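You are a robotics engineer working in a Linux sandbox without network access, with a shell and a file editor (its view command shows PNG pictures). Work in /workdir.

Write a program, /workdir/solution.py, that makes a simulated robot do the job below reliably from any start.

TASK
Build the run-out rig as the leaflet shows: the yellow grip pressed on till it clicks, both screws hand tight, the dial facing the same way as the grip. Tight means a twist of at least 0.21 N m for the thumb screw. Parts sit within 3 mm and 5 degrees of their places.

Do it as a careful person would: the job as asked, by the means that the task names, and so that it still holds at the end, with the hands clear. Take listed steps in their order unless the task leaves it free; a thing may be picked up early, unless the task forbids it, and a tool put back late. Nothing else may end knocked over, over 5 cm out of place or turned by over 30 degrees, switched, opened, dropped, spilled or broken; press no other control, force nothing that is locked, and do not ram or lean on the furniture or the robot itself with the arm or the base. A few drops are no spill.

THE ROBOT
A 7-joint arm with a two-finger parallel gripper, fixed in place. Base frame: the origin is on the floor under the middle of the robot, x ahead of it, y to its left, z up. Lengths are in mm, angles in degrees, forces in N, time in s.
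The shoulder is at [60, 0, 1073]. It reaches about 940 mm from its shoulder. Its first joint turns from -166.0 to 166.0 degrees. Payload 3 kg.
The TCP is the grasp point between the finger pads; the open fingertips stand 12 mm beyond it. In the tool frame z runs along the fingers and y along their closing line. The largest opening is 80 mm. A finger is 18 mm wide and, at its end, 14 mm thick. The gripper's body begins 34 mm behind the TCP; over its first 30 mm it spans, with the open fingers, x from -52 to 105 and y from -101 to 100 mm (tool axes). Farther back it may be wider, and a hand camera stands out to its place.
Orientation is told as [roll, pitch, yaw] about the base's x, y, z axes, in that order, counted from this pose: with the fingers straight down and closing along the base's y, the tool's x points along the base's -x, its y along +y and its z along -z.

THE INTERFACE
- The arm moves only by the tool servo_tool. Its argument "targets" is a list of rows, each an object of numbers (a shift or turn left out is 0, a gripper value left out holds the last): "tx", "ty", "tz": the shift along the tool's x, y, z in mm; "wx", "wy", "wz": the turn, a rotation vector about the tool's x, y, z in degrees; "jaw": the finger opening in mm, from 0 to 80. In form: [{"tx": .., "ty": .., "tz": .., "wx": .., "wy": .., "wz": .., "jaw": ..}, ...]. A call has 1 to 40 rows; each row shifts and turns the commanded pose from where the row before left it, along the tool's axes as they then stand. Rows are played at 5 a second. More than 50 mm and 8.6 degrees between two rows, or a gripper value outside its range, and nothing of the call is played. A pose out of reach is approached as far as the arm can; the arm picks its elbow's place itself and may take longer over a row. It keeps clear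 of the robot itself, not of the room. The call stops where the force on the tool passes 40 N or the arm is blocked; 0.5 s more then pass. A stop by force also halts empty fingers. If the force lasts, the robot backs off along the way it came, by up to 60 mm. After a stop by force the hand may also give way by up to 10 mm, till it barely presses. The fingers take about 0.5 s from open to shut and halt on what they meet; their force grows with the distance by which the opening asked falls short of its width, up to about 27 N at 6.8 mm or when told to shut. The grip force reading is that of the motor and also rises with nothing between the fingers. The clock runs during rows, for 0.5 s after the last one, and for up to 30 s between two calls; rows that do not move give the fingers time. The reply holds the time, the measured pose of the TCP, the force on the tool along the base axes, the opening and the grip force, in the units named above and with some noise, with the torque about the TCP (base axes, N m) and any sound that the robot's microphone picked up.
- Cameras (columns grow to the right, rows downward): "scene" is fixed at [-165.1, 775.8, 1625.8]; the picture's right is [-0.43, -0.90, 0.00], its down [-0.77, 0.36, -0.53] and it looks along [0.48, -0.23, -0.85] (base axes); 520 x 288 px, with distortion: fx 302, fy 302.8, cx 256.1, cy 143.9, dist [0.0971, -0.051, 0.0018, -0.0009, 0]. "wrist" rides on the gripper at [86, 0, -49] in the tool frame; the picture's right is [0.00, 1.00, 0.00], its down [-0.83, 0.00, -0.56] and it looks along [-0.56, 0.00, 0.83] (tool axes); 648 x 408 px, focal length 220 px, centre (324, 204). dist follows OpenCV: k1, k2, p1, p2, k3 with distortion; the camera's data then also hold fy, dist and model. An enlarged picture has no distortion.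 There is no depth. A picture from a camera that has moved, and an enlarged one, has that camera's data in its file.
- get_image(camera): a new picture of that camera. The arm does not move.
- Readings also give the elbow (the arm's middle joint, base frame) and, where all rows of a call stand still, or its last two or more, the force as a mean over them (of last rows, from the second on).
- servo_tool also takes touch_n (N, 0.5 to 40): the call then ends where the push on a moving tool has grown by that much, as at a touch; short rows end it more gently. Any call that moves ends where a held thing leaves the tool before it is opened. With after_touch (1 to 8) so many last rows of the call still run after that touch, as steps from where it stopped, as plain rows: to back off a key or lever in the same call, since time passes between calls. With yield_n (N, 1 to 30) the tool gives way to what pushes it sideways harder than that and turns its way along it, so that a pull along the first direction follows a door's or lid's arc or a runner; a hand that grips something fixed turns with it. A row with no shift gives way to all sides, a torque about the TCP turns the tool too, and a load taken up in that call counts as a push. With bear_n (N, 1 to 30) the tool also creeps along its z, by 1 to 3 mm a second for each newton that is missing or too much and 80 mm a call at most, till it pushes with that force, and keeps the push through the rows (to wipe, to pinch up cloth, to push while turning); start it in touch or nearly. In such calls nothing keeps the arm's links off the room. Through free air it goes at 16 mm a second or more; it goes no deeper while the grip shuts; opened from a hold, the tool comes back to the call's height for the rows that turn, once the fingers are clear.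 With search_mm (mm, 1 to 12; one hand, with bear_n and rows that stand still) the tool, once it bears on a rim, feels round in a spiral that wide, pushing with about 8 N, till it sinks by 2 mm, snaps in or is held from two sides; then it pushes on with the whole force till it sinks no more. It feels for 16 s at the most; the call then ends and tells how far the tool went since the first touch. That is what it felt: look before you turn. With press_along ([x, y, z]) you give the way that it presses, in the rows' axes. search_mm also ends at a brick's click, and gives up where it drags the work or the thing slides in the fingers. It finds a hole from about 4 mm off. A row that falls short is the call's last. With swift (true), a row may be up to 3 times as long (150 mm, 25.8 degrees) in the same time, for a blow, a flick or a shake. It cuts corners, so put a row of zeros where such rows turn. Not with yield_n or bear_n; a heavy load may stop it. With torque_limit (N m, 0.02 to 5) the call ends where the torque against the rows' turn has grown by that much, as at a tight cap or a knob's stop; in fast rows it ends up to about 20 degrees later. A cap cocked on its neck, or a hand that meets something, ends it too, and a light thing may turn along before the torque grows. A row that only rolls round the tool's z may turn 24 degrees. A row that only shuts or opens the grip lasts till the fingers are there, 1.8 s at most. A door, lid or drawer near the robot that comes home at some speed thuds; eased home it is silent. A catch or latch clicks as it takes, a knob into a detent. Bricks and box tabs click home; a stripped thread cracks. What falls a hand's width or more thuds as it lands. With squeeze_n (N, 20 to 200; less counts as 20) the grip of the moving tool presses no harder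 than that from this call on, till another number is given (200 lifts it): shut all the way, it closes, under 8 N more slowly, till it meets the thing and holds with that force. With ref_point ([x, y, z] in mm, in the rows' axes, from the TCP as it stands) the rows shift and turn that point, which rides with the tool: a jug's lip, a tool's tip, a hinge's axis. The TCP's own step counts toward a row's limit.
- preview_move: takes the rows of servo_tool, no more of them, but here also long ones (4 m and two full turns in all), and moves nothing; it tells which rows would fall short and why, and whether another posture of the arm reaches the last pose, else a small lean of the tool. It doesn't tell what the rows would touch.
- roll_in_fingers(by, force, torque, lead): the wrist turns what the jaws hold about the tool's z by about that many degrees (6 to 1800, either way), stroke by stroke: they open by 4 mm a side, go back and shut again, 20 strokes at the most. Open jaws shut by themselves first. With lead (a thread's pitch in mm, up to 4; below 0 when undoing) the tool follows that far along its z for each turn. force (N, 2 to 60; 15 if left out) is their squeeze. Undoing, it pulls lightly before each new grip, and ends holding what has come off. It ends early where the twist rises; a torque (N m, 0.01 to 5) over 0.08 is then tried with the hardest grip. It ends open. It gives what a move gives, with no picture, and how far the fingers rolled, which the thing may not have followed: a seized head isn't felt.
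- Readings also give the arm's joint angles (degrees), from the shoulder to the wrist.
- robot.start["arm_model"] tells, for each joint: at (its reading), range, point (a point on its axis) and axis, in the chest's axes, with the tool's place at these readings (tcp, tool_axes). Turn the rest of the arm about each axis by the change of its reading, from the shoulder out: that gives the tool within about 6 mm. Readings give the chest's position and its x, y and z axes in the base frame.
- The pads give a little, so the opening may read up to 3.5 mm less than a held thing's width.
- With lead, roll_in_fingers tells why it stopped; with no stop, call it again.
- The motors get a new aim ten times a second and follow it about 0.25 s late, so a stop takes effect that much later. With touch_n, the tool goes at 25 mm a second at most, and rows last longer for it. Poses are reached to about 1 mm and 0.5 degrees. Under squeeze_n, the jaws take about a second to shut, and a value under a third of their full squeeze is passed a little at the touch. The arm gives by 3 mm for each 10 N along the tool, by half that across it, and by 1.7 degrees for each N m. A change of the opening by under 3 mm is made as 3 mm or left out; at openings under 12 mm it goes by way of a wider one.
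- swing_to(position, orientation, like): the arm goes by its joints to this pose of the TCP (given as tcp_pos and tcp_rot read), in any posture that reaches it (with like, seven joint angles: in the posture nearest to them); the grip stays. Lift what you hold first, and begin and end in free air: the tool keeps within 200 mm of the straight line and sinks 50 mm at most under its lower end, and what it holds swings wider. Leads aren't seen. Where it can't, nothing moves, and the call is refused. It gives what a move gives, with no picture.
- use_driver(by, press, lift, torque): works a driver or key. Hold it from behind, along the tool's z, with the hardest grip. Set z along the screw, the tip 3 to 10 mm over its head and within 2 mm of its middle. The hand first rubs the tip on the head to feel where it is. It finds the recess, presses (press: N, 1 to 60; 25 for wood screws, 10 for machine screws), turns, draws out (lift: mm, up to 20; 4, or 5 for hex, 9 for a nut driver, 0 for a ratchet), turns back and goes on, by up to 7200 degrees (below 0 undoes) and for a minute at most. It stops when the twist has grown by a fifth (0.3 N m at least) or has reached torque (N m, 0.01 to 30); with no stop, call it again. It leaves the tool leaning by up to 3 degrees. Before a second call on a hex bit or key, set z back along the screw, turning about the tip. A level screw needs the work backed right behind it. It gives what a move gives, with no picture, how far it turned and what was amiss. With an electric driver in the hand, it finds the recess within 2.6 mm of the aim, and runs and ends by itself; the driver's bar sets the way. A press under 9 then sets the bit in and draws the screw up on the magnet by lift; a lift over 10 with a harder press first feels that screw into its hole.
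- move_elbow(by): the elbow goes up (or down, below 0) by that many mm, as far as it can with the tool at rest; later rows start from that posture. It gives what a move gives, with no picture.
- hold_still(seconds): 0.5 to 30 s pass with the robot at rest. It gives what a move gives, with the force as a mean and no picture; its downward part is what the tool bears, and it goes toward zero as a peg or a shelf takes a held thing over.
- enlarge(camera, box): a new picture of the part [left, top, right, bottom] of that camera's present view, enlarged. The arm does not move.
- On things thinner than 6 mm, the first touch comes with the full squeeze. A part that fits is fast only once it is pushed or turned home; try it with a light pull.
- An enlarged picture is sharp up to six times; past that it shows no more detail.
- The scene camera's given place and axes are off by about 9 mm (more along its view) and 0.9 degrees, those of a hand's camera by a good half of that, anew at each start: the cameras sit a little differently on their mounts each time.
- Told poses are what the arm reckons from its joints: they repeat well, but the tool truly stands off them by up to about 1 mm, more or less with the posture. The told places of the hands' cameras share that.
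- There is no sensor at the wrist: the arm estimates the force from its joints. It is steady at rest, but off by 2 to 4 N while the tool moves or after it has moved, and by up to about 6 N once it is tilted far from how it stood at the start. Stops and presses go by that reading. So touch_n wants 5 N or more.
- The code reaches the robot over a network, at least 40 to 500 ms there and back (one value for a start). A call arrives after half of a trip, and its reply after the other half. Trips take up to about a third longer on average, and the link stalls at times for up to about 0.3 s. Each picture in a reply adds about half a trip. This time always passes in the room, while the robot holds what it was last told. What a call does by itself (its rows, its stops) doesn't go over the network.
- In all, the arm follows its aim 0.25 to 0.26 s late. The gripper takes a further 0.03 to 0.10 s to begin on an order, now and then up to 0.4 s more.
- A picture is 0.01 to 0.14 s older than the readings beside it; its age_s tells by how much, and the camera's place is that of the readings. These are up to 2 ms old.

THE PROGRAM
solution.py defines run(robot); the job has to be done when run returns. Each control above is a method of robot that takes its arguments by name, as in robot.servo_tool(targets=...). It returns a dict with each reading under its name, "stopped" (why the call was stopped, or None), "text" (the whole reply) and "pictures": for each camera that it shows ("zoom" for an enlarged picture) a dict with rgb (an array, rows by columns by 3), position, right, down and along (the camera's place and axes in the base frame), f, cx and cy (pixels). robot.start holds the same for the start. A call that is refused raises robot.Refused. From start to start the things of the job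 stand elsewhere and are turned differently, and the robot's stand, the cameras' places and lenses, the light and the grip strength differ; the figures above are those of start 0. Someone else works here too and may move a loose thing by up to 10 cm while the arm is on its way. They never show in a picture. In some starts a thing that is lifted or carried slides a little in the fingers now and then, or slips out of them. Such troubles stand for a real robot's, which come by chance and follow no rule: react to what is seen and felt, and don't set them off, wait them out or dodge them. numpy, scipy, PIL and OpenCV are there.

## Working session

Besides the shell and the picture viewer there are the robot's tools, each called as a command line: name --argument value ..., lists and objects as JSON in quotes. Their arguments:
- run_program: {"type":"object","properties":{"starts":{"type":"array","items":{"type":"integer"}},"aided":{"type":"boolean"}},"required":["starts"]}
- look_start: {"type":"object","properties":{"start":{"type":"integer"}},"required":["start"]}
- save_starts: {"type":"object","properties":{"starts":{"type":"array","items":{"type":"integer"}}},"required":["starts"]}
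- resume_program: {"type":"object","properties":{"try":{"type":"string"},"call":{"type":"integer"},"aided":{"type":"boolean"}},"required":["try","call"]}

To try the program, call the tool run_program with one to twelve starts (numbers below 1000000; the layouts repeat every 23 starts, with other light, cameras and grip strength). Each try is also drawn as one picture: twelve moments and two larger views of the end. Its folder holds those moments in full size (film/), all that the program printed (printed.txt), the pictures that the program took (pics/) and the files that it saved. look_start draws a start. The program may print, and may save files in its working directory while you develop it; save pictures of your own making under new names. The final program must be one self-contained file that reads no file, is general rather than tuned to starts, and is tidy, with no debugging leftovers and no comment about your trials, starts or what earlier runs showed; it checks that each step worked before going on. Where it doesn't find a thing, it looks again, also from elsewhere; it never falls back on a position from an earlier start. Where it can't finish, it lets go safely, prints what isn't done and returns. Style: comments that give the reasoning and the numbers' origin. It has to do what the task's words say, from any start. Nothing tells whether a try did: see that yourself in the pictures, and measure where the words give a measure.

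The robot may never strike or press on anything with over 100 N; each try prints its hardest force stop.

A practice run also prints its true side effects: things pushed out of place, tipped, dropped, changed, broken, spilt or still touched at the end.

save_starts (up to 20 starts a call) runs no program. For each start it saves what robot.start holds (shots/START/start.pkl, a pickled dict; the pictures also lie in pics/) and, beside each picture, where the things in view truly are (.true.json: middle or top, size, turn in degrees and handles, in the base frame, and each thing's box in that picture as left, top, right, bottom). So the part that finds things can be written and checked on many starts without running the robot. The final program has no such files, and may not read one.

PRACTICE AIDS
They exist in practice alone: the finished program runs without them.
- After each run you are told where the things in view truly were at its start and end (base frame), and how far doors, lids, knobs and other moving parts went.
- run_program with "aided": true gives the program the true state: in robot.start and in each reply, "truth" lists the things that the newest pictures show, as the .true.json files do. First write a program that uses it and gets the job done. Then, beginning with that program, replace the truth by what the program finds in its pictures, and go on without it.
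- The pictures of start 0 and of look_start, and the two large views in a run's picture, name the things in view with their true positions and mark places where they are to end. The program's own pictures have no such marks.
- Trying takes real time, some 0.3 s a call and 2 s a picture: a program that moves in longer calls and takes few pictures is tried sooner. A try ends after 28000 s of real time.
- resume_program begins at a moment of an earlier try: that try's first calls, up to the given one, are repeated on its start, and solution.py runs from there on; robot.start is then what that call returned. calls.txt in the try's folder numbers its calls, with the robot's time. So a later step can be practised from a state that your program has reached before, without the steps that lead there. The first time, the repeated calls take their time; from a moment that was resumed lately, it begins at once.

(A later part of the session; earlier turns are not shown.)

```bash
cd /workdir; cat src/d_view.py src/e_scene.py
```

```text
# ---------------------------------------------------------------- pictures and model fitting

# Ranges of the three tones (brightness, green, red against blue), counted from the table's.
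COLOURS = {"table": ((-0.9, 0.5), (-0.07, 0.07), (-0.07, 0.07)),
           "slate": ((-0.8, 0.5), (-0.32, -0.14), (-0.2, -0.025)),
           "black": ((-2.0, -0.05), (-0.32, -0.14), (-0.025, 0.1)),
           "white": ((0.25, 2.0), (-0.32, -0.12), (0.03, 0.22)),
           "steel": ((-1.0, 2.0), (-0.32, -0.07), (-0.03, 0.14)),
           "red": ((-2.0, 1.0), (-1.5, -0.5), (0.5, 2.0)),
           "blue": ((-2.0, 1.0), (-0.6, 0.1), (-2.0, -0.35)),
           "yellow": ((-0.5, 1.0), (0.28, 1.0), (0.8, 2.2)),
           "brass": ((-1.6, 0.4), (-0.1, 0.36), (0.35, 1.35))}


class View:
    """One picture with its camera; blockers are (shape, pose) pairs that may hide things in it."""

    def __init__(self, picture, mount_fix=np.eye(4), blockers=()):
        self.rgb = np.asarray(picture["rgb"], np.uint8)
        axes = np.stack([picture["right"], picture["down"], picture["along"]], 1)
        self.told = frame(*Rotation.from_matrix(axes).as_matrix().T, picture["position"])
        self.pose = self.told @ mount_fix
        self.f = float(picture["f"])
        self.centre = np.array([picture["cx"], picture["cy"]], float) - 0.5
        self.size = np.array(self.rgb.shape[1::-1])
        self.blockers = list(blockers)
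        # Logarithms make contrast independent of the light; the two colour channels keep the
        # edges of steel that mirrors the table's brightness.
        r, g, b = cv2.split(np.log(cv2.GaussianBlur(self.rgb.astype(np.float32), (0, 0), 0.9) + 16))
        self.tones = cv2.merge([(r + g + b) / 3, 1.5 * (g - (r + b) / 2), r - b])
        self.maps = {}

    @property
    def eye(self):
        return self.pose[:3, 3]

    def project(self, points):
        p = carry(inv(self.pose), points)
        return self.centre + self.f * p[..., :2] / np.maximum(p[..., 2:], 1.0)

    def on_level(self, pixels, z):
        """Where the rays through these pixels meet the level plane at height z."""
        p = (np.asarray(pixels, float) - self.centre) / self.f
        ray = np.concatenate([p, np.ones_like(p[..., :1])], -1) @ self.pose[:3, :3].T
        return self.eye + ray * (z - self.eye[2]) / np.minimum(ray[..., 2:], -1e-3)

    def inside(self, pixels, margin=2):
        return ((pixels >= margin) & (pixels < self.size - 1 - margin)).all(-1)

    def unhidden(self, points, blockers=()):
        seen = self.inside(self.project(points))
        for shape, T in [*self.blockers, *blockers]:
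            back = inv(T)
            seen &= ~shape.hides(carry(back, points), carry(back, self.eye), 0.8)
        return seen

    def edges(self, shape, T, blockers=()):
        """The shape's visible edge points at pose T, their pixels and their normals in the picture."""
        points, tangents = shape.edges_from(carry(inv(T), self.eye))
        points, tangents = carry(T, points), tangents @ T[:3, :3].T
        pixels = self.project(points)
        along = self.project(points + 0.1 * tangents) - pixels
        scale = self.f / np.linalg.norm(points - self.eye, axis=1)
        keep = self.unhidden(points, blockers) & (np.linalg.norm(along, axis=1) > 0.025 * scale)
        return points[keep], pixels[keep], unit(along[keep]) @ [[0, 1], [-1, 0]]

    def sample(self, image, pixels, *layer):
        u, v = np.moveaxis(np.clip(pixels + 0.5, 0, self.size - 1).astype(int), -1, 0)
        return image[(*layer, v, u)]

    def coloured(self, colour, table, blur=1):
        """The share of pixels round each one that have a colour, judged against the table's tones."""
        if (colour, blur) not in self.maps:
            low, high = np.transpose(COLOURS[colour]) + table
            self.maps[colour, blur] = cv2.blur(cv2.inRange(self.tones, low, high), (blur, blur))
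        return self.maps[colour, blur]

    def directed(self, spread):
        """For eight directions, how clearly an edge of that normal passes within spread pixels."""
        if spread not in self.maps:
            du, dv = (cv2.Sobel(self.tones, cv2.CV_32F, i, 1 - i, scale=1 / 8) for i in (1, 0))
            uu, uv, vv = (cv2.transform(a, np.ones((1, 3))) for a in (du * du, du * dv, dv * dv))
            slope = np.sqrt(uu + vv) + 1e-6
            clear = np.clip((slope - 0.01) / 0.03, 0, 1)
            disc = cv2.getStructuringElement(cv2.MORPH_ELLIPSE, (2 * spread + 1,) * 2)
            layers = [((uu - vv) * np.cos(a) + 2 * uv * np.sin(a)) / slope ** 2 for a in np.arange(8) * np.pi / 4]
            self.maps[spread] = np.stack([cv2.dilate((255 * clear * np.clip(a, 0, 1) ** 2).astype(np.uint8), disc)
                                          for a in layers])
        return self.maps[spread]

    def steps(self, pixels, normals, reach):
        """Offset along each normal of the likeliest edge within reach pixels, and its contrast."""
        k = np.arange(-int(reach) - 3, int(reach) + 4)
        profile = 0
        for side in (-1.5, 0, 1.5):
            at = (pixels + side * normals @ [[0, 1], [-1, 0]])[:, None] + k[:, None] * normals[:, None]
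            profile = profile + cv2.remap(self.tones, at.astype(np.float32), None, cv2.INTER_LINEAR,
                                          borderMode=cv2.BORDER_REPLICATE) / 3
        slope = np.linalg.norm(profile[:, 2:] - profile[:, :-2], axis=2) / 2
        left, here, right, k = slope[:, :-2], slope[:, 1:-1], slope[:, 2:], k[2:-2]
        merit = np.where((here >= left) & (here > right), here / (here + 0.03), 0)
        best = (merit * np.exp(-(k / reach) ** 2)).argmax(1)
        i = np.arange(len(best)), best
        bend = np.minimum(left[i] - 2 * here[i] + right[i], -1e-6)
        return k[best] + np.clip((left[i] - right[i]) / (2 * bend), -1, 1), here[i] * (merit[i] > 0)


class Fit:
    """A fitted pose; support is the share of the visible model edges that the pictures show."""

    def __init__(self, pose, support, count, information):
        self.pose, self.support, self.count, self.information = pose, support, count, information


def fit(shape, T, views, doubt, reach=3.0, blockers=(), axes=np.eye(4), pivot=None, start=None):
    """Fits the shape's edges to the views, from up to reach mm off.

    doubt holds the standard deviations of T: three shifts along and three turns about the
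    given axes, at the pivot (the shape's middle if none is given).
    """
    pivot = carry(T, shape.middle) if pivot is None else pivot
    local = frame(*axes[:3, :3].T, pivot)
    d = np.zeros(6) if start is None else to_six(inv(local) @ start @ inv(T) @ local)
    prior = np.diag(1 / np.square(np.asarray(doubt, float)))
    now, information, hits, count = T, prior, 0, 0
    for span in np.geomspace(reach, min(reach, 0.4), 8):
        moved = local @ from_six(d)
        now = moved @ inv(local) @ T
        rows, gaps, weights, widths, hits, count = [], [], [], [], 0, 0
        for view in views:
            points, pixels, normals = view.edges(shape, now, blockers)
            if len(points) < 6:
                continue
            p = carry(inv(view.pose), points)
            scale = view.f / p[:, 2]                        # pixels per mm
            window = max(2.5, span * np.median(scale))
            offset, contrast = view.steps(pixels, normals, window)
            push = np.c_[normals, -(normals * p[:, :2]).sum(1) / p[:, 2]]
            push = push @ view.pose[:3, :3].T @ local[:3, :3]
            lever = (points - moved[:3, 3]) @ local[:3, :3]
            rows.append(np.c_[push, np.radians(np.cross(lever, push))])
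            gaps.append(offset / scale)
            # Neighbouring samples share their errors (bevels, highlights), so each one counts
            # as good to only 0.6 mm and a pixel.
            clear = np.clip((contrast - 0.006) / 0.012, 0, 1)
            weights.append(clear / (0.36 + 1 / scale ** 2))
            widths.append(window / scale)
            hits += (clear * (np.abs(offset) < np.maximum(1.5, 0.5 * scale))).sum()
            count += len(points)
        if not rows:
            break
        J, gap, weight, width = (np.concatenate(a) for a in (rows, gaps, weights, widths))
        step = np.zeros(6)
        for _ in range(4):
            w = weight / (1 + ((gap - J @ step) / (0.4 * width)) ** 2) ** 2
            information = J.T @ (J * w[:, None]) + prior
            step = np.linalg.solve(information, J.T @ (w * gap) - prior @ d)
        d = d + step
        now = local @ from_six(d) @ inv(local) @ T
    return Fit(now, hits / (count + 20), count, information)


def solve_mount(views, fits, shape):
    """The wrist camera's mounting error and the shape's pose, from its fits in single views.

    The thing stands flat on the table, and the mount is off by about 5 mm and 0.5 degrees.
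    """
    slack = np.diag(np.square([0.25] * 3 + [0.03] * 3))     # what the arm's own reckoning adds
    roots = [np.linalg.cholesky(np.linalg.inv(np.linalg.inv(f.information) + slack)).T for f in fits]
    first = fits[0].pose

    def unpack(x):
        at = first[:3, 3] + [x[6], x[7], 0]
        return from_six(x[:6]), shift(at[0], at[1], TABLE + x[8]) @ turn(Z, heading(first[:3, 0]) + x[9])

    def misfit(x):
        fix, T = unpack(x)
        out = [x[:3] / 5.0, x[3:6] / 0.6, [x[8] / 0.7]]
        for view, found, root in zip(views, fits, roots):
            seen = view.pose @ inv(view.told @ fix) @ T
            local = shift(*carry(found.pose, shape.middle))
            out.append(root @ to_six(inv(local) @ seen @ inv(found.pose) @ local))
        return np.concatenate(out)

    best = least_squares(misfit, np.zeros(10), loss="soft_l1", f_scale=2.0, diff_step=None)
    return (*unpack(best.x), np.abs(best.fun[7:]).reshape(-1, 6).max(1))


# ---------------------------------------------------------------- the things on the table

def nearest_views(views, point):
    """The three views that have a point nearest to their middle."""
    return sorted(views, key=lambda v: np.abs((v.project(point) - v.centre) / v.size).max())[:3]


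class Thing:
    """One part or fixture; its pose is None while its place is unknown."""

    def __init__(self, kind, pose=None):
        self.kind, self.pose, self.seat = kind, pose, None

    @property
    def middle(self):
        return carry(self.pose, self.kind.middle)


class Relief:
    """The height of the tallest thing over each square millimetre of the table."""

    LOW, SIZE = (-500, -700), (2000, 1800)

    def __init__(self, things):
        self.height = np.full(self.SIZE, TABLE, np.float32)
        self.grown = {0: self.height}
        for thing in things:
            for normals, offsets, corners in thing.kind.solids:
                normals = normals @ thing.pose[:3, :3].T
                offsets = offsets + normals @ thing.pose[:3, 3] + 0.3     # half a cell, so that no rim is missed
                cells = self.cells(carry(thing.pose, corners))
                (i0, j0), (i1, j1) = np.min(cells, 1), np.max(cells, 1) + 1
                i, j = np.mgrid[i0:i1, j0:j1]
                rise = np.where(np.abs(normals[:, 2]) < 1e-6, 1e-6, normals[:, 2])
                z = (offsets - (np.dstack([j, i]) + self.LOW) @ normals[:, :2].T) / rise
                top, bottom = z[..., rise > 0].min(-1), z[..., rise < 0].max(-1)
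                patch = self.height[i0:i1, j0:j1]
                patch[:] = np.maximum(patch, np.where(top > bottom, top - 0.3, TABLE))

    def cells(self, points):
        j, i = ((points[..., k] + (0.5 - self.LOW[k])).astype(np.int32) for k in (0, 1))
        return np.clip(i, 0, self.SIZE[0] - 1), np.clip(j, 0, self.SIZE[1] - 1)

    def under(self, points, within=0):
        """The greatest height within so many mm sideways of each point."""
        if within not in self.grown:
            form = cv2.MORPH_ELLIPSE if within < 10 else cv2.MORPH_RECT
            self.grown[within] = cv2.dilate(self.height, cv2.getStructuringElement(form, (2 * within + 1,) * 2))
        return self.grown[within][self.cells(points)]

    def room(self, poses, skin, within):
        """For each pose, how high a body stays over all that is within so many mm of it sideways."""
        rooms = [np.zeros(0)]
        for k in range(0, len(poses), 200):
            points = carry_all(poses[k:k + 200], skin)
            rooms.append((points[..., 2] - self.under(points, within)).min(1))
        return np.concatenate(rooms)


class Scene:
    """What is known of the table and the things on it."""

    def __init__(self):
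        # Large things come first: they hide and carry the small ones.
        self.things = [Thing(kind) for kind in (LEAFLET, BASE, WHITE_BLOCK, BLACK_BLOCK, BRIDGE, DIAL, STOP, GRIP,
                                                BUSH, PILLAR, PILLAR, BAR, VEE, VEE, SCREW, SCREW)]
        self.base, self.tones, self.outline = self.all(BASE)[0], None, None

    def all(self, kind):
        return [t for t in self.things if t.kind is kind]

    def known(self, *left_out):
        return [t for t in self.things if t.pose is not None and t not in left_out]

    def blockers(self, *left_out):
        return [(t.kind, t.pose) for t in self.known(*left_out)]

    def learn_table(self, views):
        """The table's tones, which follow the light and the camera's cast, and its outline."""
        tones = np.vstack([view.tones[::4, ::4].reshape(-1, 3) for view in views])
        self.tones = np.median(tones[np.abs(tones[:, 1] - np.percentile(tones[:, 1], 85)) < 0.06], 0)
        cells = np.dstack([*np.mgrid[-500:1300:5, -700:1300:5], np.full((360, 400), TABLE)])
        green = seen = 0
        for view in views:
            pixels = view.project(cells)
            inside = view.inside(pixels)
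            green, seen = green + inside * view.sample(view.coloured("table", self.tones), pixels) / 255, seen + inside
        solid = cv2.morphologyEx((green > 0.7 * seen).astype(np.uint8), cv2.MORPH_OPEN, np.ones((5, 5)))
        self.outline = cv2.convexHull(cells[solid > 0, :2].astype(np.float32))[:, 0]

    def inset(self, points):
        """How far points lie inside the table's outline."""
        inward = unit((np.roll(self.outline, -1, 0) - self.outline) @ [[0, 1], [-1, 0]])
        return (points[..., :2] @ inward.T - (self.outline * inward).sum(1)).min(-1)

    def guesses(self, thing, views, rest, relief, on_top):
        """Rough poses in one way of lying, with scores: a search over places and headings."""
        kind, blockers = thing.kind, self.blockers(thing)
        core = carry(rest, kind.core)
        rest = shift(-core[0], -core[1]) @ rest
        step = np.clip(kind.radius / 14, 3, 15)
        low, high = self.outline.min(0), self.outline.max(0)
        cells = np.mgrid[low[0]:high[0]:step, low[1]:high[1]:step].reshape(2, -1).T
        cells = np.c_[cells, relief.under(cells)]
        cells = cells[((cells[:, 2] > TABLE + 1) == on_top) & (cells[:, 2] < TABLE + 45)]
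        spots = cells + core[2] * Z
        share = np.array([view.sample(view.coloured(kind.colour, self.tones, 11), view.project(spots))
                          * view.inside(view.project(spots), 8) for view in views]) / 255
        keep = np.flatnonzero(share.max(0) > 0.4)
        keep = keep[self.inset(cells[keep]) > 12 - kind.radius / 3]
        seen = np.array([view.unhidden(spots[keep], blockers) for view in views]).reshape(len(views), -1)
        cells = cells[keep[(share[:, keep] * seen).sum(0) > 0.3 * np.maximum(seen.sum(0), 1)]]

        upright = abs(rest[2, 2]) > 0.99
        headings = [0] if upright and not kind.period else np.arange(0, kind.period if upright else 360, 12)
        tiles = np.unique(np.floor(cells[:, :2] / (30 * step)), axis=0, return_inverse=True)[1].ravel()
        out = []
        for tile in np.unique(tiles):
            places = cells[tiles == tile]
            middle = places.mean(0)
            near = nearest_views(views, middle)
            scores = np.array([[1, 0.5, 0.6] @ self.scores(kind, shift(*middle) @ turn(Z, yaw) @ rest,
                                                           places - middle, near[:2], step) for yaw in headings])
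            for _ in range(2):
                k, i = np.unravel_index(scores.argmax(), scores.shape)
                out.append((scores[k, i], shift(*places[i]) @ turn(Z, headings[k]) @ rest, step))
                scores[:, np.linalg.norm(places - places[i], axis=1) < 6 * step] = 0
        return [g for g in out if g[0] > 0]

    def narrow(self, kind, T, views, step):
        """A rough pose, improved on ever finer grids."""
        swing = 6.0
        while step > 2:
            step = min(step / 2, 6)
            offsets = step * np.mgrid[-8:9, -8:9, 0:1].reshape(3, -1).T
            poses = [about(carry(T, kind.middle), turn(Z, k * swing)) @ T for k in (0, -0.5, 0.5, -1, 1)]
            scores = np.array([[1, 0.1, 0.3] @ self.scores(kind, P, offsets, views, step) for P in poses])
            k, i = np.unravel_index((scores - 1e-3 * np.linalg.norm(offsets, axis=1)).argmax(), scores.shape)
            T, swing = shift(*offsets[i]) @ poses[k], swing / 2
        return T

    def scores(self, kind, T, offsets, views, step, blockers=()):
        """For the part at T, moved by each offset: the shares of its edges that show within
        about step mm, of its bulk that has its colour, and of its surroundings that are table."""
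        corners = carry(T, kind.corners)
        ways = np.linspace(0, 2 * np.pi, 12, endpoint=False)
        ways = (3 + 1.5 * step) * np.c_[np.cos(ways), np.sin(ways)]
        rim = cv2.convexHull((corners[:, None, :2] + ways).reshape(-1, 2).astype(np.float32))[:, 0]
        rim = np.vstack([rim, rim[:1]])
        run = np.r_[0, np.cumsum(np.linalg.norm(np.diff(rim, axis=0), axis=1))]
        marks = np.linspace(0, run[-1], 40, endpoint=False)
        halo = np.c_[np.interp(marks, run, rim[:, 0]), np.interp(marks, run, rim[:, 1]), np.full(40, TABLE)]
        bulk = carry(T, kind.bulk)
        sums, counts = np.outer([0, 0, 3.0], np.ones(len(offsets))), np.full((3, len(offsets)), 5.0)
        for view in views:
            scale = view.f / np.linalg.norm(T[:3, 3] - view.eye)
            points, _, normals = (a[::1 + len(a) // 80] for a in view.edges(kind, T, blockers))
            layer = np.round(np.arctan2(normals[:, 1], normals[:, 0]) * 8 / np.pi).astype(int) % 8
            tests = ((points, view.directed(int(np.ceil(0.6 * step * scale))), layer),
                     (bulk[view.unhidden(bulk, blockers)], view.coloured(kind.colour, self.tones)),
                     (halo[view.unhidden(halo, [(kind, T), *blockers])], view.coloured("table", self.tones)))
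            for k, (cloud, image, *index) in enumerate(tests):
                pixels = view.project(cloud + offsets[:, None])
                inside = view.inside(pixels)
                sums[k] += (view.sample(image, pixels, *index) * inside).sum(1) / 255
                counts[k] += inside.sum(1)
        return sums / counts

    def clashes(self, thing, T):
        """Whether the thing at T would stand inside another one."""
        points = carry(T, thing.kind.bulk)
        for kind, pose in self.blockers(thing):
            local = carry(inv(pose), points)
            if np.any([(local @ n.T < o - 1).all(1) for n, o, _ in kind.solids], 0).mean() > 0.25:
                return True
        return False

    def search(self, thing, views, thorough=False):
        """Poses that the thing may have, as (merit, fit), the likeliest first.

        A thorough search also tries its unusual ways of lying and the tops of flat things.
        """
        kind, blockers = thing.kind, self.blockers(thing)
        relief = Relief(t for t in self.known(thing) if t.kind in (LEAFLET, BASE, WHITE_BLOCK, BLACK_BLOCK, BRIDGE))
        cases = itertools.product(kind.rests, (False, True)) if thorough else [(kind.rests[0], False)]
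        guesses = [g for rest, on_top in cases for g in self.guesses(thing, views, rest, relief, on_top)]
        guesses = [g for g in sorted(guesses, key=lambda g: -g[0]) if not self.clashes(thing, g[1])][:5]
        if kind in (BASE, WHITE_BLOCK, BLACK_BLOCK):    # only pins and holes tell their sides apart
            guesses = [(score, T @ turn(Z, a), step) for score, T, step in guesses[:2]
                       for a in range(0, 360, 90 if kind is BASE else 180)]
        return self.rate(thing, [self.narrow(kind, T, nearest_views(views, T[:3, 3]), step)
                                 for _, T, step in guesses], views)

    def rate(self, thing, poses, views):
        """Fits the thing from each pose; gives (merit, fit) pairs, the best first."""
        kind, blockers, found = thing.kind, self.blockers(thing), []
        for T in poses:
            near = [v for v in views if v.inside(v.project(carry(T, kind.bulk))).mean() > 0.1]
            result = fit(kind, T, near, [5, 5, 1, 0.3, 0.3, 5], 2.5, blockers)
            _, colour, clear = self.scores(kind, result.pose, np.zeros((1, 3)), near, 2.5, blockers)[:, 0]
            found.append((result.support + 0.3 * colour + 0.3 * clear, result))
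        return sorted(found, key=lambda f: -f[0])
```

```bash
cd /workdir; cat src/f_reach.py src/g_plan.py
```

```text
# ---------------------------------------------------------------- the arm's reach and room

TOOL_DOWN = frame(-X, Y, -Z)
CAMERA = shift(86, 0, -48.5) @ turn((-26.83, -26.81, 87.07), 1.0)     # in the tool frame, as drawn
FRAME = np.array([648.0, 408.0])                                      # its picture's size

# The hand in the tool frame, as far as it was seen in pictures of it.
HAND = Shape("hand").block((-22, 22), (-102, 102), (-60, -34)).block((-31, 31), (-102, 102), (-110, -58))
HAND.block((-53, -28), (-18, 18), (-83, -46)).rod(45, -170, -110).block((-30, 30), (-89, 89), (-152, -110))
HAND.solid([(96, -49), (73, -62), (28, -88), (28, -102), (88, -86), (111, -70)], -14, 14, FACING_FRONT)
FINGER = Shape("finger").block((-9, 9), (0, 14.5), (-35, 12)).block((-11, 11), (12, 26), (-35, -20))
HAND_SKIN, FINGER_SKIN = HAND.skin(12), FINGER.skin(4)


def finger_poses(tool, width):
    return [tool @ turn(Z, a) @ shift(y=width / 2) for a in (0, 180)]


def finger_room(relief, poses, widths, within):
    rooms = []
    for side in (1, -1):
        finger = poses.copy()
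        finger[:, :3, 3] += side * np.reshape(widths, (-1, 1)) / 2 * poses[:, :3, 1]
        rooms.append(relief.room(finger, FINGER_SKIN * (1, side, 1), within))
    return np.minimum(*rooms)


def dot(a, b):
    return (a * b).sum(-1, keepdims=True)


class Linkage:
    """The arm's geometry, taken from the robot's own model of it."""

    def __init__(self, start):
        model = start["arm_model"]
        point, axis = np.array(model["point"]), np.array(model["axis"])
        self.shoulder = point[1] + start["chest position"]
        self.limits = np.array(model["range"], float)
        self.upper = (point[3] - point[1]) @ axis[2]
        self.fore = (point[5] - point[3]) @ axis[4]
        self.crank = np.linalg.norm(point[3] - point[1] - self.upper * axis[2])     # the elbow's offset
        self.tool = (model["tcp"] - point[5]) @ axis[6]
        self.side = np.linalg.norm(model["tcp"] - point[5] - self.tool * axis[6])   # the wrist's offset

    def forward(self, q):
        """Tool poses for rows of joint angles, and the middles of balls that cover the arm."""
        frames = [np.eye(3)]
        for k, axis in enumerate("zyzyzyz"):
            frames.append(frames[-1] @ Rotation.from_euler(axis, q[:, k:k + 1], degrees=True).as_matrix())
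        upper, fore, hand = frames[3], frames[4], frames[6]
        elbow = self.shoulder + upper @ (self.crank, 0, self.upper)
        wrist = elbow + fore @ (-self.crank, 0, self.fore)
        poses = np.tile(np.eye(4), (len(q), 1, 1))
        poses[:, :3, :3], poses[:, :3, 3] = frames[7], wrist + hand @ (-self.side, 0, self.tool)
        balls = [wrist + hand @ p for p in [(0, 0, 0), (0, 65, 0), (0, -65, 0), (-self.side, 0, 0)]]
        balls += [wrist + s * (elbow - wrist) + side * hand[..., 1] for s in (0.3, 0.6, 1) for side in (-40, 40)]
        return poses, np.stack(balls, 1)

    def inverse(self, poses):
        """The easiest elbow-up posture for each tool pose, and its strain (inf: out of reach).

        With the last joint's angle given, the others follow in closed form; it is tried in steps.
        """
        q7 = np.arange(self.limits[6, 0] + 16, self.limits[6, 1] - 15, 5.0)[:, None]
        x, y, z, tcp = np.moveaxis(poses[:, None, :3], -1, 0)
        c, s = np.cos(np.radians(q7)), np.sin(np.radians(q7))
        axis6 = x * s + y * c
        span = tcp - self.tool * z + self.side * (x * c - y * s) - self.shoulder
        far, way = np.linalg.norm(span, axis=-1, keepdims=True), unit(span)
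        a, b = np.hypot(self.upper, self.crank), np.hypot(self.fore, self.crank)
        bend = np.arccos(np.clip((far ** 2 - a * a - b * b) / (2 * a * b), -1, 1))
        q4 = bend + np.arctan2(self.crank, self.upper) + np.arctan2(self.crank, self.fore)
        dip = np.arcsin(a * np.sin(bend) / far) + np.arctan2(self.crank, self.fore)
        across = axis6 - dot(axis6, way) * way
        sway = -dot(axis6, way) / np.tan(dip) / (np.linalg.norm(across, axis=-1, keepdims=True) + 1e-9)
        lower = unit(np.cross(way, across))
        sag = sway * unit(across) - np.sign(lower[..., 2:]) * np.sqrt(np.clip(1 - sway ** 2, 0, 1)) * lower
        axis5, axis4 = way * np.cos(dip) + sag * np.sin(dip), np.cross(way, sag)
        axis3 = axis5 * np.cos(q4) - np.cross(axis4, axis5) * np.sin(q4)
        lean = np.where(dot(axis3, np.cross(axis4, Z)) < 0, -1, 1)
        ahead = unit(lean * axis3 * (1, 1, 0))

        def turned(first, second, axis):
            return np.arctan2(dot(np.cross(first, second), axis), dot(first, second))

        q = np.degrees(np.concatenate([np.arctan2(ahead[..., 1:2], ahead[..., :1]),
                                       lean * np.arccos(np.clip(axis3[..., 2:], -1, 1)),
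                                       turned(np.cross(Z, ahead), axis4, axis3), q4, turned(axis4, axis6, axis5),
                                       turned(axis5, z, axis6), np.radians(q7) + 0 * q4], -1))
        room = np.minimum(q - self.limits[:, 0], self.limits[:, 1] - q)
        bend = np.degrees(bend[..., 0])
        # Strain grows with a swung-out elbow, a twisted wrist, a joint near its end and an arm
        # near its full stretch.
        strain = (5 * axis4[..., 2] ** 2 + (q[..., 2] / 120) ** 2 + (q[..., 4] / 130) ** 2
                  + 2 * np.square(np.clip(1 - room / 25, 0, 1)).sum(-1) + 3 * np.clip(1 - bend / 40, 0, 1) ** 2)
        strain[(np.abs(sway[..., 0]) > 1) | (room.min(-1) < 6) | (bend < 11) | (np.abs(axis4[..., 2]) > 0.7)] = np.inf
        best = np.arange(len(poses)), strain.argmin(1)
        return q[best], strain[best]

    def arm_room(self, relief, q):
        balls = self.forward(q)[1]
        return (balls[..., 2] - np.maximum(relief.under(balls, 45) + 65, relief.under(balls, 70) + 40)).min(1)

    def cost(self, relief, poses, widths):
        """What it costs to come straight down to each pose with the fingers open round widths.

        Gives the costs (inf: impossible) and the widest gap beside each finger that keeps room.
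        """
        costs, gaps = np.full(len(poses), np.inf), np.zeros(len(poses))
        todo = np.flatnonzero((poses[:, 2, 2] < -0.3) & (np.abs(poses[:, 2, 1]) < 0.3))
        todo = todo[carry_all(poses[todo], np.vstack([HAND.corners, FINGER.corners]))[..., 2].min(1) > TABLE]
        todo = todo[finger_room(relief, poses[todo], widths[todo] + 5, 1) > 0.8]
        todo = todo[relief.room(poses[todo], HAND_SKIN, 6) > 4]
        poses, widths = poses[todo], widths[todo]
        q, strain = self.inverse(poses)
        arm_room = self.arm_room(relief, q) if len(q) else strain
        strain = np.where(arm_room < 10, np.inf, strain + self.inverse(shift(z=70) @ poses)[1])
        tight = 1.0 * (relief.room(poses, HAND_SKIN, 14) < 9) + 1.0 * (arm_room < 40)
        gap, pinch = np.full(len(todo), 2.5), np.full(len(todo), 2.5)
        for side, within, price in ((3.5, 2, 1.2), (5, 3, 0.4), (9, 4, 0)):
            clear = finger_room(relief, poses, widths + 2 * side, within) > 0.8
            gap[clear], pinch[clear] = side, price
        # Upright fingers that close on a level line grip and press most truly.
        posture = 2.5 * (1 + poses[:, 2, 2]) + 8 * np.abs(poses[:, 2, 1])
        costs[todo], gaps[todo] = 0.5 * strain + tight + pinch + posture, gap
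        return costs, gaps


# ---------------------------------------------------------------- choosing grasps

class Transfer:
    """One carry: the tool's pose in the part, the part's width there, its goal, and the opening to let go with."""

    def __init__(self, grasp, width, goal, release, final, cost):
        self.grasp, self.width, self.goal, self.release = grasp, width, goal, min(80.0, release)
        self.final, self.cost = final, cost


class Planner:
    """Finds the next carry of a part, by way of a free spot on the table if one grasp can't do."""

    REGRASP = 3.0       # what setting a part down and taking it anew costs, on the scale of Linkage.cost

    def __init__(self, linkage, scene):
        self.linkage, self.scene = linkage, scene

    def relief(self, thing, pose):
        return Relief([*self.scene.known(thing), Thing(thing.kind, pose)])

    def options(self, thing, poses, run_up=None):
        """For each grasp: the least cost over these equivalent poses, that pose, and the finger gap."""
        grasps, widths, _ = thing.kind.grasps
        relief, widths = self.relief(thing, poses[0]), np.tile(widths, len(poses))
        tools = (poses[:, None] @ grasps).reshape(-1, 4, 4)
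        costs, gaps = self.linkage.cost(relief, tools, widths)
        if run_up is not None:
            ok = np.isfinite(costs)
            costs[ok] = np.maximum(costs[ok], self.linkage.cost(relief, shift(*run_up) @ tools[ok], widths[ok])[0])
        best = costs.reshape(len(poses), -1).argmin(0)
        pick = best * len(grasps) + np.arange(len(grasps))
        return costs[pick], poses[best], gaps[pick]

    def seatings(self, thing, seats, run_up):
        """The options at the part's seats, without the grasps that can't fit it."""
        kind = thing.kind
        grasps, _, penalties = kind.grasps
        each = [self.options(thing, kind.twins(seat), run_up) for seat, _ in seats]
        costs = np.array([cost + extra for (cost, _, _), (_, extra) in zip(each, seats)])
        best = costs.argmin(0), np.arange(len(grasps))
        cost = np.where(penalties < SPARE, costs[best], np.inf)
        if kind in (SCREW, DIAL):
            # The camera has to see the long tip past the head, yet not square from the side,
            # whence it can't tell how far off the tip is.
            sight = np.degrees(np.arccos(unit((grasps @ CAMERA)[:, :3, 3])[:, 2]))
            cost += np.where(sight < 25, np.inf, np.clip(sight - 60, 0, None) / 15)
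        return cost, np.array([e[1] for e in each])[best], np.array([e[2] for e in each])[best]

    def free_spot(self, thing):
        """A place on the table that is easy to reach and far from everything else."""
        relief = Relief(self.scene.known(thing))
        free = cv2.distanceTransform((relief.height < TABLE + 1).astype(np.uint8), cv2.DIST_L2, 5)
        low, high = self.scene.outline.min(0), self.scene.outline.max(0)
        spots = np.mgrid[low[0]:high[0]:10, low[1]:high[1]:10, TABLE:TABLE + 1].reshape(3, -1).T
        room = np.minimum(np.minimum(free[relief.cells(spots)], self.scene.inset(spots) + 10), 140)
        far = np.linalg.norm((spots - self.linkage.shoulder)[:, :2], axis=1)
        away = np.linalg.norm(spots - self.scene.base.middle, axis=1)
        return spots[(room - 0.3 * np.clip(np.abs(far - 570) - 70, 0, None) - 0.06 * away).argmax()]

    def stages(self, thing):
        """The ways to lay the part on a free spot, each as its equivalent poses."""
        kind, spot = thing.kind, self.free_spot(thing)
        places = [shift(*spot) @ turn(Z, heading(spot - self.linkage.shoulder))]
        if kind in (GRIP, BUSH):    # these are so low that the hand can turn them only on a raised place
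            places += [self.scene.all(block)[0].pose @ shift(x, 0, height)
                       for block, x, height in ((BLACK_BLOCK, -42, 42), (BLACK_BLOCK, 28, 42), (WHITE_BLOCK, -49, 30))]
        for place, rest in itertools.product(places, kind.rests):
            upright = abs(rest[2, 2]) > 0.99
            for yaw in [0] if upright and not kind.period else range(0, kind.period if upright else 360, 90):
                yield kind.twins(place @ turn(Z, yaw) @ rest, 45 if upright else 180)

    def transfer(self, thing, seats, run_up=None):
        """The first carry of the cheapest way to one of the seats, given as (pose, extra cost).

        With no seats, it is a carry to a free spot.
        """
        grasps, widths, penalties = thing.kind.grasps

        def link(a, b):
            return (a[0] + b[0] + penalties).min()

        start, goal = self.options(thing, thing.kind.twins(thing.pose)), None
        if np.isinf(start[0].min()):
            return None
        if seats:
            goal = self.seatings(thing, seats, run_up)
            ends, togo = [goal], [0.0]
            if link(start, goal) > start[0].min() + goal[0].min() + self.REGRASP + 0.5:
                stages = [self.options(thing, poses) for poses in self.stages(thing)]
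                once = [self.REGRASP + link(stage, goal) for stage in stages]
                twice = [self.REGRASP + min(link(a, b) + c for b, c in zip(stages, once)) for a in stages]
                ends, togo = ends + stages, togo + list(np.minimum(once, twice))
        else:
            ends = [self.options(thing, poses) for poses in self.stages(thing)]
            togo = [0.0] * len(ends)
        totals = [link(start, end) + rest for end, rest in zip(ends, togo)]
        if np.isinf(min(totals)):
            return None
        end = ends[np.argmin(totals)]
        k = (start[0] + end[0] + penalties).argmin()
        twin = inv(thing.pose) @ start[1][k]
        return Transfer(twin @ grasps[k], widths[k], end[1][k] @ inv(twin), widths[k] + 2 * end[2][k], end is goal,
                        min(totals))

    def resting_place(self, thing, held, width):
        """A pose on a free spot in which to lay a part down just as it is held; None if there is none."""
        spot, best = self.free_spot(thing), (np.inf, None)
        relief = Relief(self.scene.known(thing))
        for rest in thing.kind.rests:
            poses = np.array([shift(*spot) @ turn(Z, yaw) @ T for yaw in range(0, 360, 20)
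                              for T in thing.kind.twins(rest, 10)])
            costs = self.linkage.cost(relief, shift(z=3) @ poses @ inv(held), np.full(len(poses), width))[0]
            best = min(best, (costs.min(), poses[costs.argmin()]), key=lambda b: b[0])
        return best[1]

    def twist(self, thing, grasps, widths, swing):
        """The best of the grasps from which the hand can swing over a range of angles about the part's z axis."""
        turns = np.array([thing.pose @ turn(Z, a) for a in np.linspace(*swing, 1 + int(np.ceil(np.ptp(swing) / 12)))])
        poses = (turns @ np.array(grasps)[:, None]).reshape(-1, 4, 4)
        costs = self.linkage.cost(Relief(self.scene.known(thing)), poses, np.repeat(widths, len(turns)))[0]
        costs = costs.reshape(len(grasps), -1).max(1)
        q7 = self.linkage.inverse(poses)[0][:, 6].reshape(len(grasps), -1)
        costs[(np.abs(np.diff(q7)) > 90).any(1)] = np.inf       # it would pass the last joint's end
        return grasps[costs.argmin()] if np.isfinite(costs.min()) else None
```

```bash
cd /workdir; cat src/h_arm.py src/i_find.py
```

```text
# ---------------------------------------------------------------- moving and looking

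class Setback(Exception):
    """A step went wrong in a way that a fresh look and another attempt may mend."""


class Load:
    """A thing in the fingers: its pose in the tool frame and the opening that it was gripped at."""

    def __init__(self, thing, pose, width):
        self.thing, self.kind, self.pose, self.width = thing, thing.kind, pose, width


class Arm:
    """The robot's controls in terms of poses."""

    def __init__(self, robot):
        self.robot, self.linkage = robot, Linkage(robot.start)
        self.mount_fix, self.load = np.eye(4), None
        self.read(robot.start)

    def read(self, reply, aims=()):
        """Takes in a reply; gives the reason if the call was stopped.

        Rows count from the commanded pose, which the tool lags behind. It is the one of aims
        that is nearest to the tool, unless the tool has left them all.
        """
        self.reply, self.width = reply, reply["width"]
        self.joints, self.force = np.array(reply["joint angles"], float), np.array(reply["force"], float)
        self.pose = shift(*reply["tcp_pos"])
        self.pose[:3, :3] = Rotation.from_euler("xyz", reply["tcp_rot"], degrees=True).as_matrix() @ TOOL_DOWN[:3, :3]
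        self.aim = min(aims, key=lambda T: np.linalg.norm((T - self.pose)[:3, 3]), default=self.pose)
        if not near(self.aim, self.pose, 5 + 0.7 * np.linalg.norm(self.force), 2.5):
            self.aim = self.pose
        if self.load and self.width < 2:
            name, self.load = self.load.kind.name, None
            raise Setback(f"the {name} has slipped out of the fingers")
        return reply["stopped"]

    def move(self, *poses, step=45.0, rest=0, **options):
        """Goes straight from pose to pose at step mm a row; gives the reason if it was stopped."""
        path = [self.aim]
        for pose in poses:
            first, d = path[-1], to_six(inv(path[-1]) @ pose)
            n = int(max(np.linalg.norm(d[:3]) / step, np.linalg.norm(d[3:]) / min(8, 1 + step / 3))) + 1
            path += [between(first, pose, (k + 1) / n) for k in range(n)]
        path += [path[-1]] * rest
        for k in range(0, len(path) - 1, 40):
            legs = list(zip(path[k:k + 40], path[k + 1:k + 41]))
            rows = [dict(zip(("tx", "ty", "tz", "wx", "wy", "wz"), to_six(inv(a) @ b).tolist())) for a, b in legs]
            reply = self.robot.servo_tool(targets=rows, **options)
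            if reply["stopped"]:
                return self.read(reply, [between(a, b, s) for a, b in legs for s in np.linspace(0, 1, 16)])
            self.read(reply, [legs[-1][1]])
        return None

    def home_in(self, goal, way, marks, tip=(0, 0, 0)):
        """Nears the goal along a direction, halting at each of the marks (mm short of it).

        The joints stick, so the tool lags up to 2 mm aside. That changes little along a straight
        line, and is steered out at a tip in the tool frame. Gives the pose to aim for from here on.
        """
        aim = goal
        for mark in marks:
            if self.move(shift(*-mark * way) @ aim, step=8, touch_n=10):
                raise Setback("the hand has met something")
            miss = carry(self.pose, tip) - carry(goal, tip)
            aim = shift(*-0.6 * (miss - way * (miss @ way))) @ aim
        return aim

    def rise(self, height, step=12):
        return self.move(shift(z=height) @ self.aim, step=step)

    def jaws(self, width):
        self.read(self.robot.servo_tool(targets=[{"jaw": float(np.clip(width, 0, 80))}]), [self.aim])

    def polar(self, T, q7):
        """A pose as reach, bearing, height, lean (two numbers) and spin, unwound as the last joint is."""
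        out = T[:3, 3] - self.linkage.shoulder
        local = turn(Z, -heading(out)) @ T
        lean = swing_onto(-Z, local[:3, 2])
        spin = heading((inv(lean @ TOOL_DOWN) @ local)[:3, 0])
        return np.r_[np.hypot(*out[:2]), heading(out), T[2, 3], rotvec(lean)[:2], q7 + (spin - q7 + 180) % 360 - 180]

    def unpolar(self, p):
        return (shift(*self.linkage.shoulder[:2]) @ turn(Z, p[1]) @ shift(p[0], 0, p[2]) @ turn((p[3], p[4], 0), 1.0)
                @ TOOL_DOWN @ turn(Z, p[5]))

    def route(self, goal, q7, relief):
        """A way to the goal: straight up, round the shoulder high enough over everything, straight down."""
        first, last = self.polar(self.aim, self.joints[6]), self.polar(goal, q7)
        span = np.abs(last - first) * (1, np.radians(max(first[0], last[0])), 1, 5.5, 5.5, 5.5)
        s = np.linspace(0, 1, int(np.linalg.norm(span) / 40) + 3)[:, None]
        skin = [HAND_SKIN, *(carry(T, FINGER_SKIN) for T in finger_poses(np.eye(4), self.width))]
        skin = np.vstack(skin + ([carry(self.load.pose, self.load.kind.skin(6))] if self.load else []))
        routes = []
        for inward in (0, 70, 140, 220, 300):
            track = first + s * (last - first)
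            track[:, 0] -= np.minimum(inward * np.sin(np.pi * s[:, 0]) ** 0.7, np.maximum(track[:, 0] - 330, 0))
            poses = np.array([self.unpolar(p) for p in track])
            # The rows cut corners and a load may hang askew, hence 25 mm all round.
            need = np.maximum(25 - relief.room(poses, skin, 25), 0)
            need = np.maximum(need, 30 - self.linkage.arm_room(relief, self.linkage.inverse(poses)[0]))
            need = np.max([need, np.r_[need[1:], 0], np.r_[0, need[:-1]]], 0)
            need[[0, -1]] = np.minimum(need[[0, -1]], 150)
            poses[:, 2, 3] += np.minimum(np.maximum.accumulate(need), np.maximum.accumulate(need[::-1])[::-1])
            beyond = np.isinf(self.linkage.inverse(poses)[1]).sum()
            routes.append((300 * beyond + need.max() + 0.5 * inward, poses))
            if not beyond and need.max() < 60:
                break
        return min(routes, key=lambda r: r[0])[1]

    def travel(self, goal, relief):
        """Goes through free air to a pose, in the posture that was planned for it."""
        (q,), _ = self.linkage.inverse(goal[None])
        for attempt in range(2):
            stopped = self.move(*self.route(goal, q[6], relief), goal)
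            if stopped and (self.load or attempt):
                raise Setback(f"stopped on the way ({stopped})")
            if near(goal, self.pose, 5, 2):
                return
            if not stopped:
                break
        angles = Rotation.from_matrix((goal @ TOOL_DOWN)[:3, :3]).as_euler("xyz", degrees=True)
        try:
            self.read(self.robot.swing_to(position=goal[:3, 3].tolist(), orientation=angles.tolist(), like=q.tolist()),
                      [goal])
        except self.robot.Refused as refusal:
            raise Setback(f"out of reach ({refusal})")

    def picture(self, box):
        """An enlarged picture of a part of the wrist camera's view."""
        picture = self.robot.enlarge(camera="wrist", box=[int(round(b)) for b in box])["pictures"]["zoom"]
        view = View(picture, self.mount_fix, [(FINGER, T) for T in finger_poses(self.pose, self.width)])
        view.told[:3, 3] = self.pose[:3, 3] + view.told[:3, :3] @ -inv(CAMERA)[:3, 3]
        view.pose, view.tool = view.told @ self.mount_fix, self.pose
        return view

    def close_up(self, points, margin=12.0):
        """The most enlarged picture that holds these points, with a margin in mm."""
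        p = carry(inv(self.pose @ CAMERA @ self.mount_fix), points)
        depth = np.maximum(p[:, 2:], 30)
        low, high = (((p[:, :2] + side * margin) / depth * 220 + FRAME / 2) for side in (-1, 1))
        low, high = np.clip(low.min(0), 0, FRAME), np.clip(high.max(0), 0, FRAME)
        half = FRAME / 2 * np.clip(((high - low) / FRAME).max(), 1 / 5, 1)
        middle = np.clip((low + high) / 2, half, FRAME - half)
        return self.picture([*(middle - half), *(middle + half)])


# ---------------------------------------------------------------- keeping track of the things

class Lookout:
    """Finds the things with the wrist camera and keeps the scene up to date."""

    def __init__(self, arm, scene):
        self.arm, self.scene = arm, scene
        self.views = []

    def relief(self, *left_out):
        return Relief(self.scene.known(*left_out))

    def sweep(self, bearings, pitch, reach):
        """Pictures of the table from 430 mm above it, where the hand passes over all that stands on it."""
        camera = self.arm.robot.start["pictures"]["scene"]
        work = camera["position"] + camera["along"] * (TABLE - camera["position"][2]) / camera["along"][2]
        shoulder, views = self.arm.linkage.shoulder, []
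        for bearing in heading(work - shoulder) + np.array(bearings):
            eye = shift(*shoulder[:2]) @ turn(Z, bearing) @ shift(reach, 0, TABLE + 430)
            self.arm.travel(eye @ turn(Y, pitch) @ TOOL_DOWN @ shift(*-CAMERA[:3, 3]), self.relief())
            views.append(self.arm.picture([110, 0, 538, 270]))      # the part that the fingers leave free
        return views

    def survey(self, wide=False):
        """Pictures of the work area, which is where the fixed camera looks."""
        if wide:
            return self.sweep((70, 25, -25, -70), 18, 340) + self.sweep((-70, -35, -10, 10, 35, 70), 4, 640)
        return self.sweep((38, 0, -38), 16, 380) + self.sweep((-42, -21, 0, 21, 42), 8, 610)

    def vantage(self, points, distance, earlier=(), left_out=()):
        """Goes to a pose from which the points are seen well, and otherwise than in earlier views."""
        middle, relief = points.mean(0), self.relief()
        poses = np.array([shift(*middle) @ turn(Z, yaw) @ turn(Y, pitch) @ TOOL_DOWN @ CAMERA @ shift(z=-far) @ inv(CAMERA)
                          for yaw in range(0, 360, 15) for pitch in (-20, 0, 20) for far in distance * np.array([1, 1.3, 1.7, 2.3])])
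        eyes = (poses @ CAMERA)[:, :3, 3]
        q, strain = self.arm.linkage.inverse(poses)
        room = np.min([relief.room(poses, HAND_SKIN, 25), self.arm.linkage.arm_room(relief, q),
                       finger_room(relief, poses, self.arm.width, 25)], 0)
        rays = eyes[:, None, None] + np.linspace(0, 0.8, 30)[:, None, None] * (points[::1 + len(points) // 12] - eyes[:, None, None])
        hidden = (rays[..., 2] < self.relief(*left_out).under(rays)).any(1).mean(1)
        cost = (np.where(room > 20, 0.5 * strain, np.inf) + 6 * hidden + 2 * np.linalg.norm(eyes - middle, axis=1) / distance
                + np.abs(q[:, 6] - self.arm.joints[6]) / 150 + 6 * (1 + poses[:, 2, 2]))
        for view in earlier:
            cost += 6 * np.clip(unit(eyes - middle) @ unit(view.eye - middle) - 0.7, 0, 1) / 0.3
        if np.isinf(cost.min()):
            raise Setback("no place to look from")
        self.arm.travel(poses[cost.argmin()], relief)

    def calibrate(self):
        """Finds how the wrist camera sits on its mount, from pictures of the base plate from all round."""
        base, views, fits = self.scene.base, [], []
        for attempt in range(8):
            self.vantage(carry(base.pose, BASE.bulk), 210, views, [base])
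            view = self.arm.close_up(carry(base.pose, BASE.corners), 25)
            found = self.scene.search(base, [view])
            if found:
                result = fit(BASE, found[0][1].pose, [view], [5, 5, 8, 0.6, 0.6, 2], 4)
                views, fits = ([*views, view], [*fits, result]) if result.support > 0.6 else (views, fits)
            if len(views) == 5:
                break
        if len(views) < 3:
            raise Setback("the base plate is not seen clearly")
        for _ in range(2):
            self.arm.mount_fix, base.pose, _ = solve_mount(views, fits, BASE)
            for view in views + self.views:
                view.pose = view.told @ self.arm.mount_fix
            fits = [fit(BASE, base.pose, [view], [3, 3, 3, 0.6, 0.6, 1], 1.5) for view in views]

    def place(self, thing, views):
        """Searches the views for the thing and notes its pose if it is there."""
        scene, block = self.scene, self.scene.all(WHITE_BLOCK)[0]
        thing.pose, found = None, []
        if thing.kind is BAR and block.pose is not None:
            found = [(merit + 0.2, f) for merit, f in scene.rate(thing, [block.pose @ shift(BAR_HOLE, 0, 4)], views)]
        for thorough in (False, True):
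            if not found or found[0][0] < 1.1:
                found = sorted(found + scene.search(thing, views, thorough), key=lambda f: -f[0])
        if found and found[0][0] > 0.95 and found[0][1].support > 0.45:
            thing.pose = found[0][1].pose
        return thing.pose is not None

    def take_stock(self):
        """Finds the table and the large things, calibrates the camera on the base, then finds the parts."""
        for wide in (False, True):
            self.views = self.views * wide + self.survey(wide)
            self.scene.learn_table(self.views)
            if all([self.place(thing, self.views) for thing in self.scene.things[:4]]):
                break
        if self.scene.base.pose is None:
            raise Setback("the base plate is not found")
        self.calibrate()
        self.scene.learn_table(self.views)
        for thing in self.scene.things:
            if thing is not self.scene.base:
                self.place(thing, self.views)

    def refresh(self, wide):
        """Looks over the table anew: keeps what still lies where it was, and searches for the rest."""
        scene, base = self.scene, self.scene.base
        views = self.survey() + (self.survey(True) if wide else [])
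        seated = [t for t in scene.things if t.seat is not None]
        for thing in scene.known(*seated):
            (merit, found), = scene.rate(thing, [thing.pose], views)
            if merit < 1.0 or not near(found.pose, thing.pose, 3, 4):
                for lost in [thing] + seated * (thing is base):
                    lost.pose = None
        for thing in scene.things:
            if thing.pose is None and thing.seat is None:
                self.place(thing, views)
            if thing is base and base.pose is not None:
                for part in seated:
                    part.pose = base.pose @ part.seat

    def confirm(self, thing):
        """Refits a thing and its neighbours in a close-up, from here or else from elsewhere."""
        scene, views = self.scene, []
        for attempt in range(3):
            if attempt:
                self.vantage(carry(thing.pose, thing.kind.bulk), 170, views, [thing])
            view = self.arm.close_up(carry(thing.pose, thing.kind.corners), 40)
            merit, found = scene.rate(thing, [thing.pose, scene.narrow(thing.kind, thing.pose, [view], 5)], [view])[0]
            views.append(view)
            if merit > 0.9 and found.support > 0.55:
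                thing.pose = found.pose
                break
        else:
            thing.pose = None
            raise Setback(f"the {thing.kind.name} is no longer where it was")
        for other in scene.known(thing, scene.base):
            if other.seat is None:
                (merit, found), = scene.rate(other, [other.pose], [view])
                if merit > 1 and found.count > 60:
                    other.pose = found.pose

    def measure(self, kind, starts, doubt, blockers, **options):
        """Fits a thing in a close-up, from the expected pose and from any further starts.

        Gives the best fit, the share of the thing's bulk that has its colour, and the view.
        """
        view = self.arm.close_up(carry_all(np.array(starts), kind.corners).reshape(-1, 3))
        fits = [fit(kind, T, [view], doubt, 3, blockers, **options) for T in starts]
        best = max(fits, key=lambda f: f.support + 0.04 * (f is fits[0]))
        return best, self.scene.scores(kind, best.pose, np.zeros((1, 3)), [view], 2.5, blockers)[1, 0], view
```

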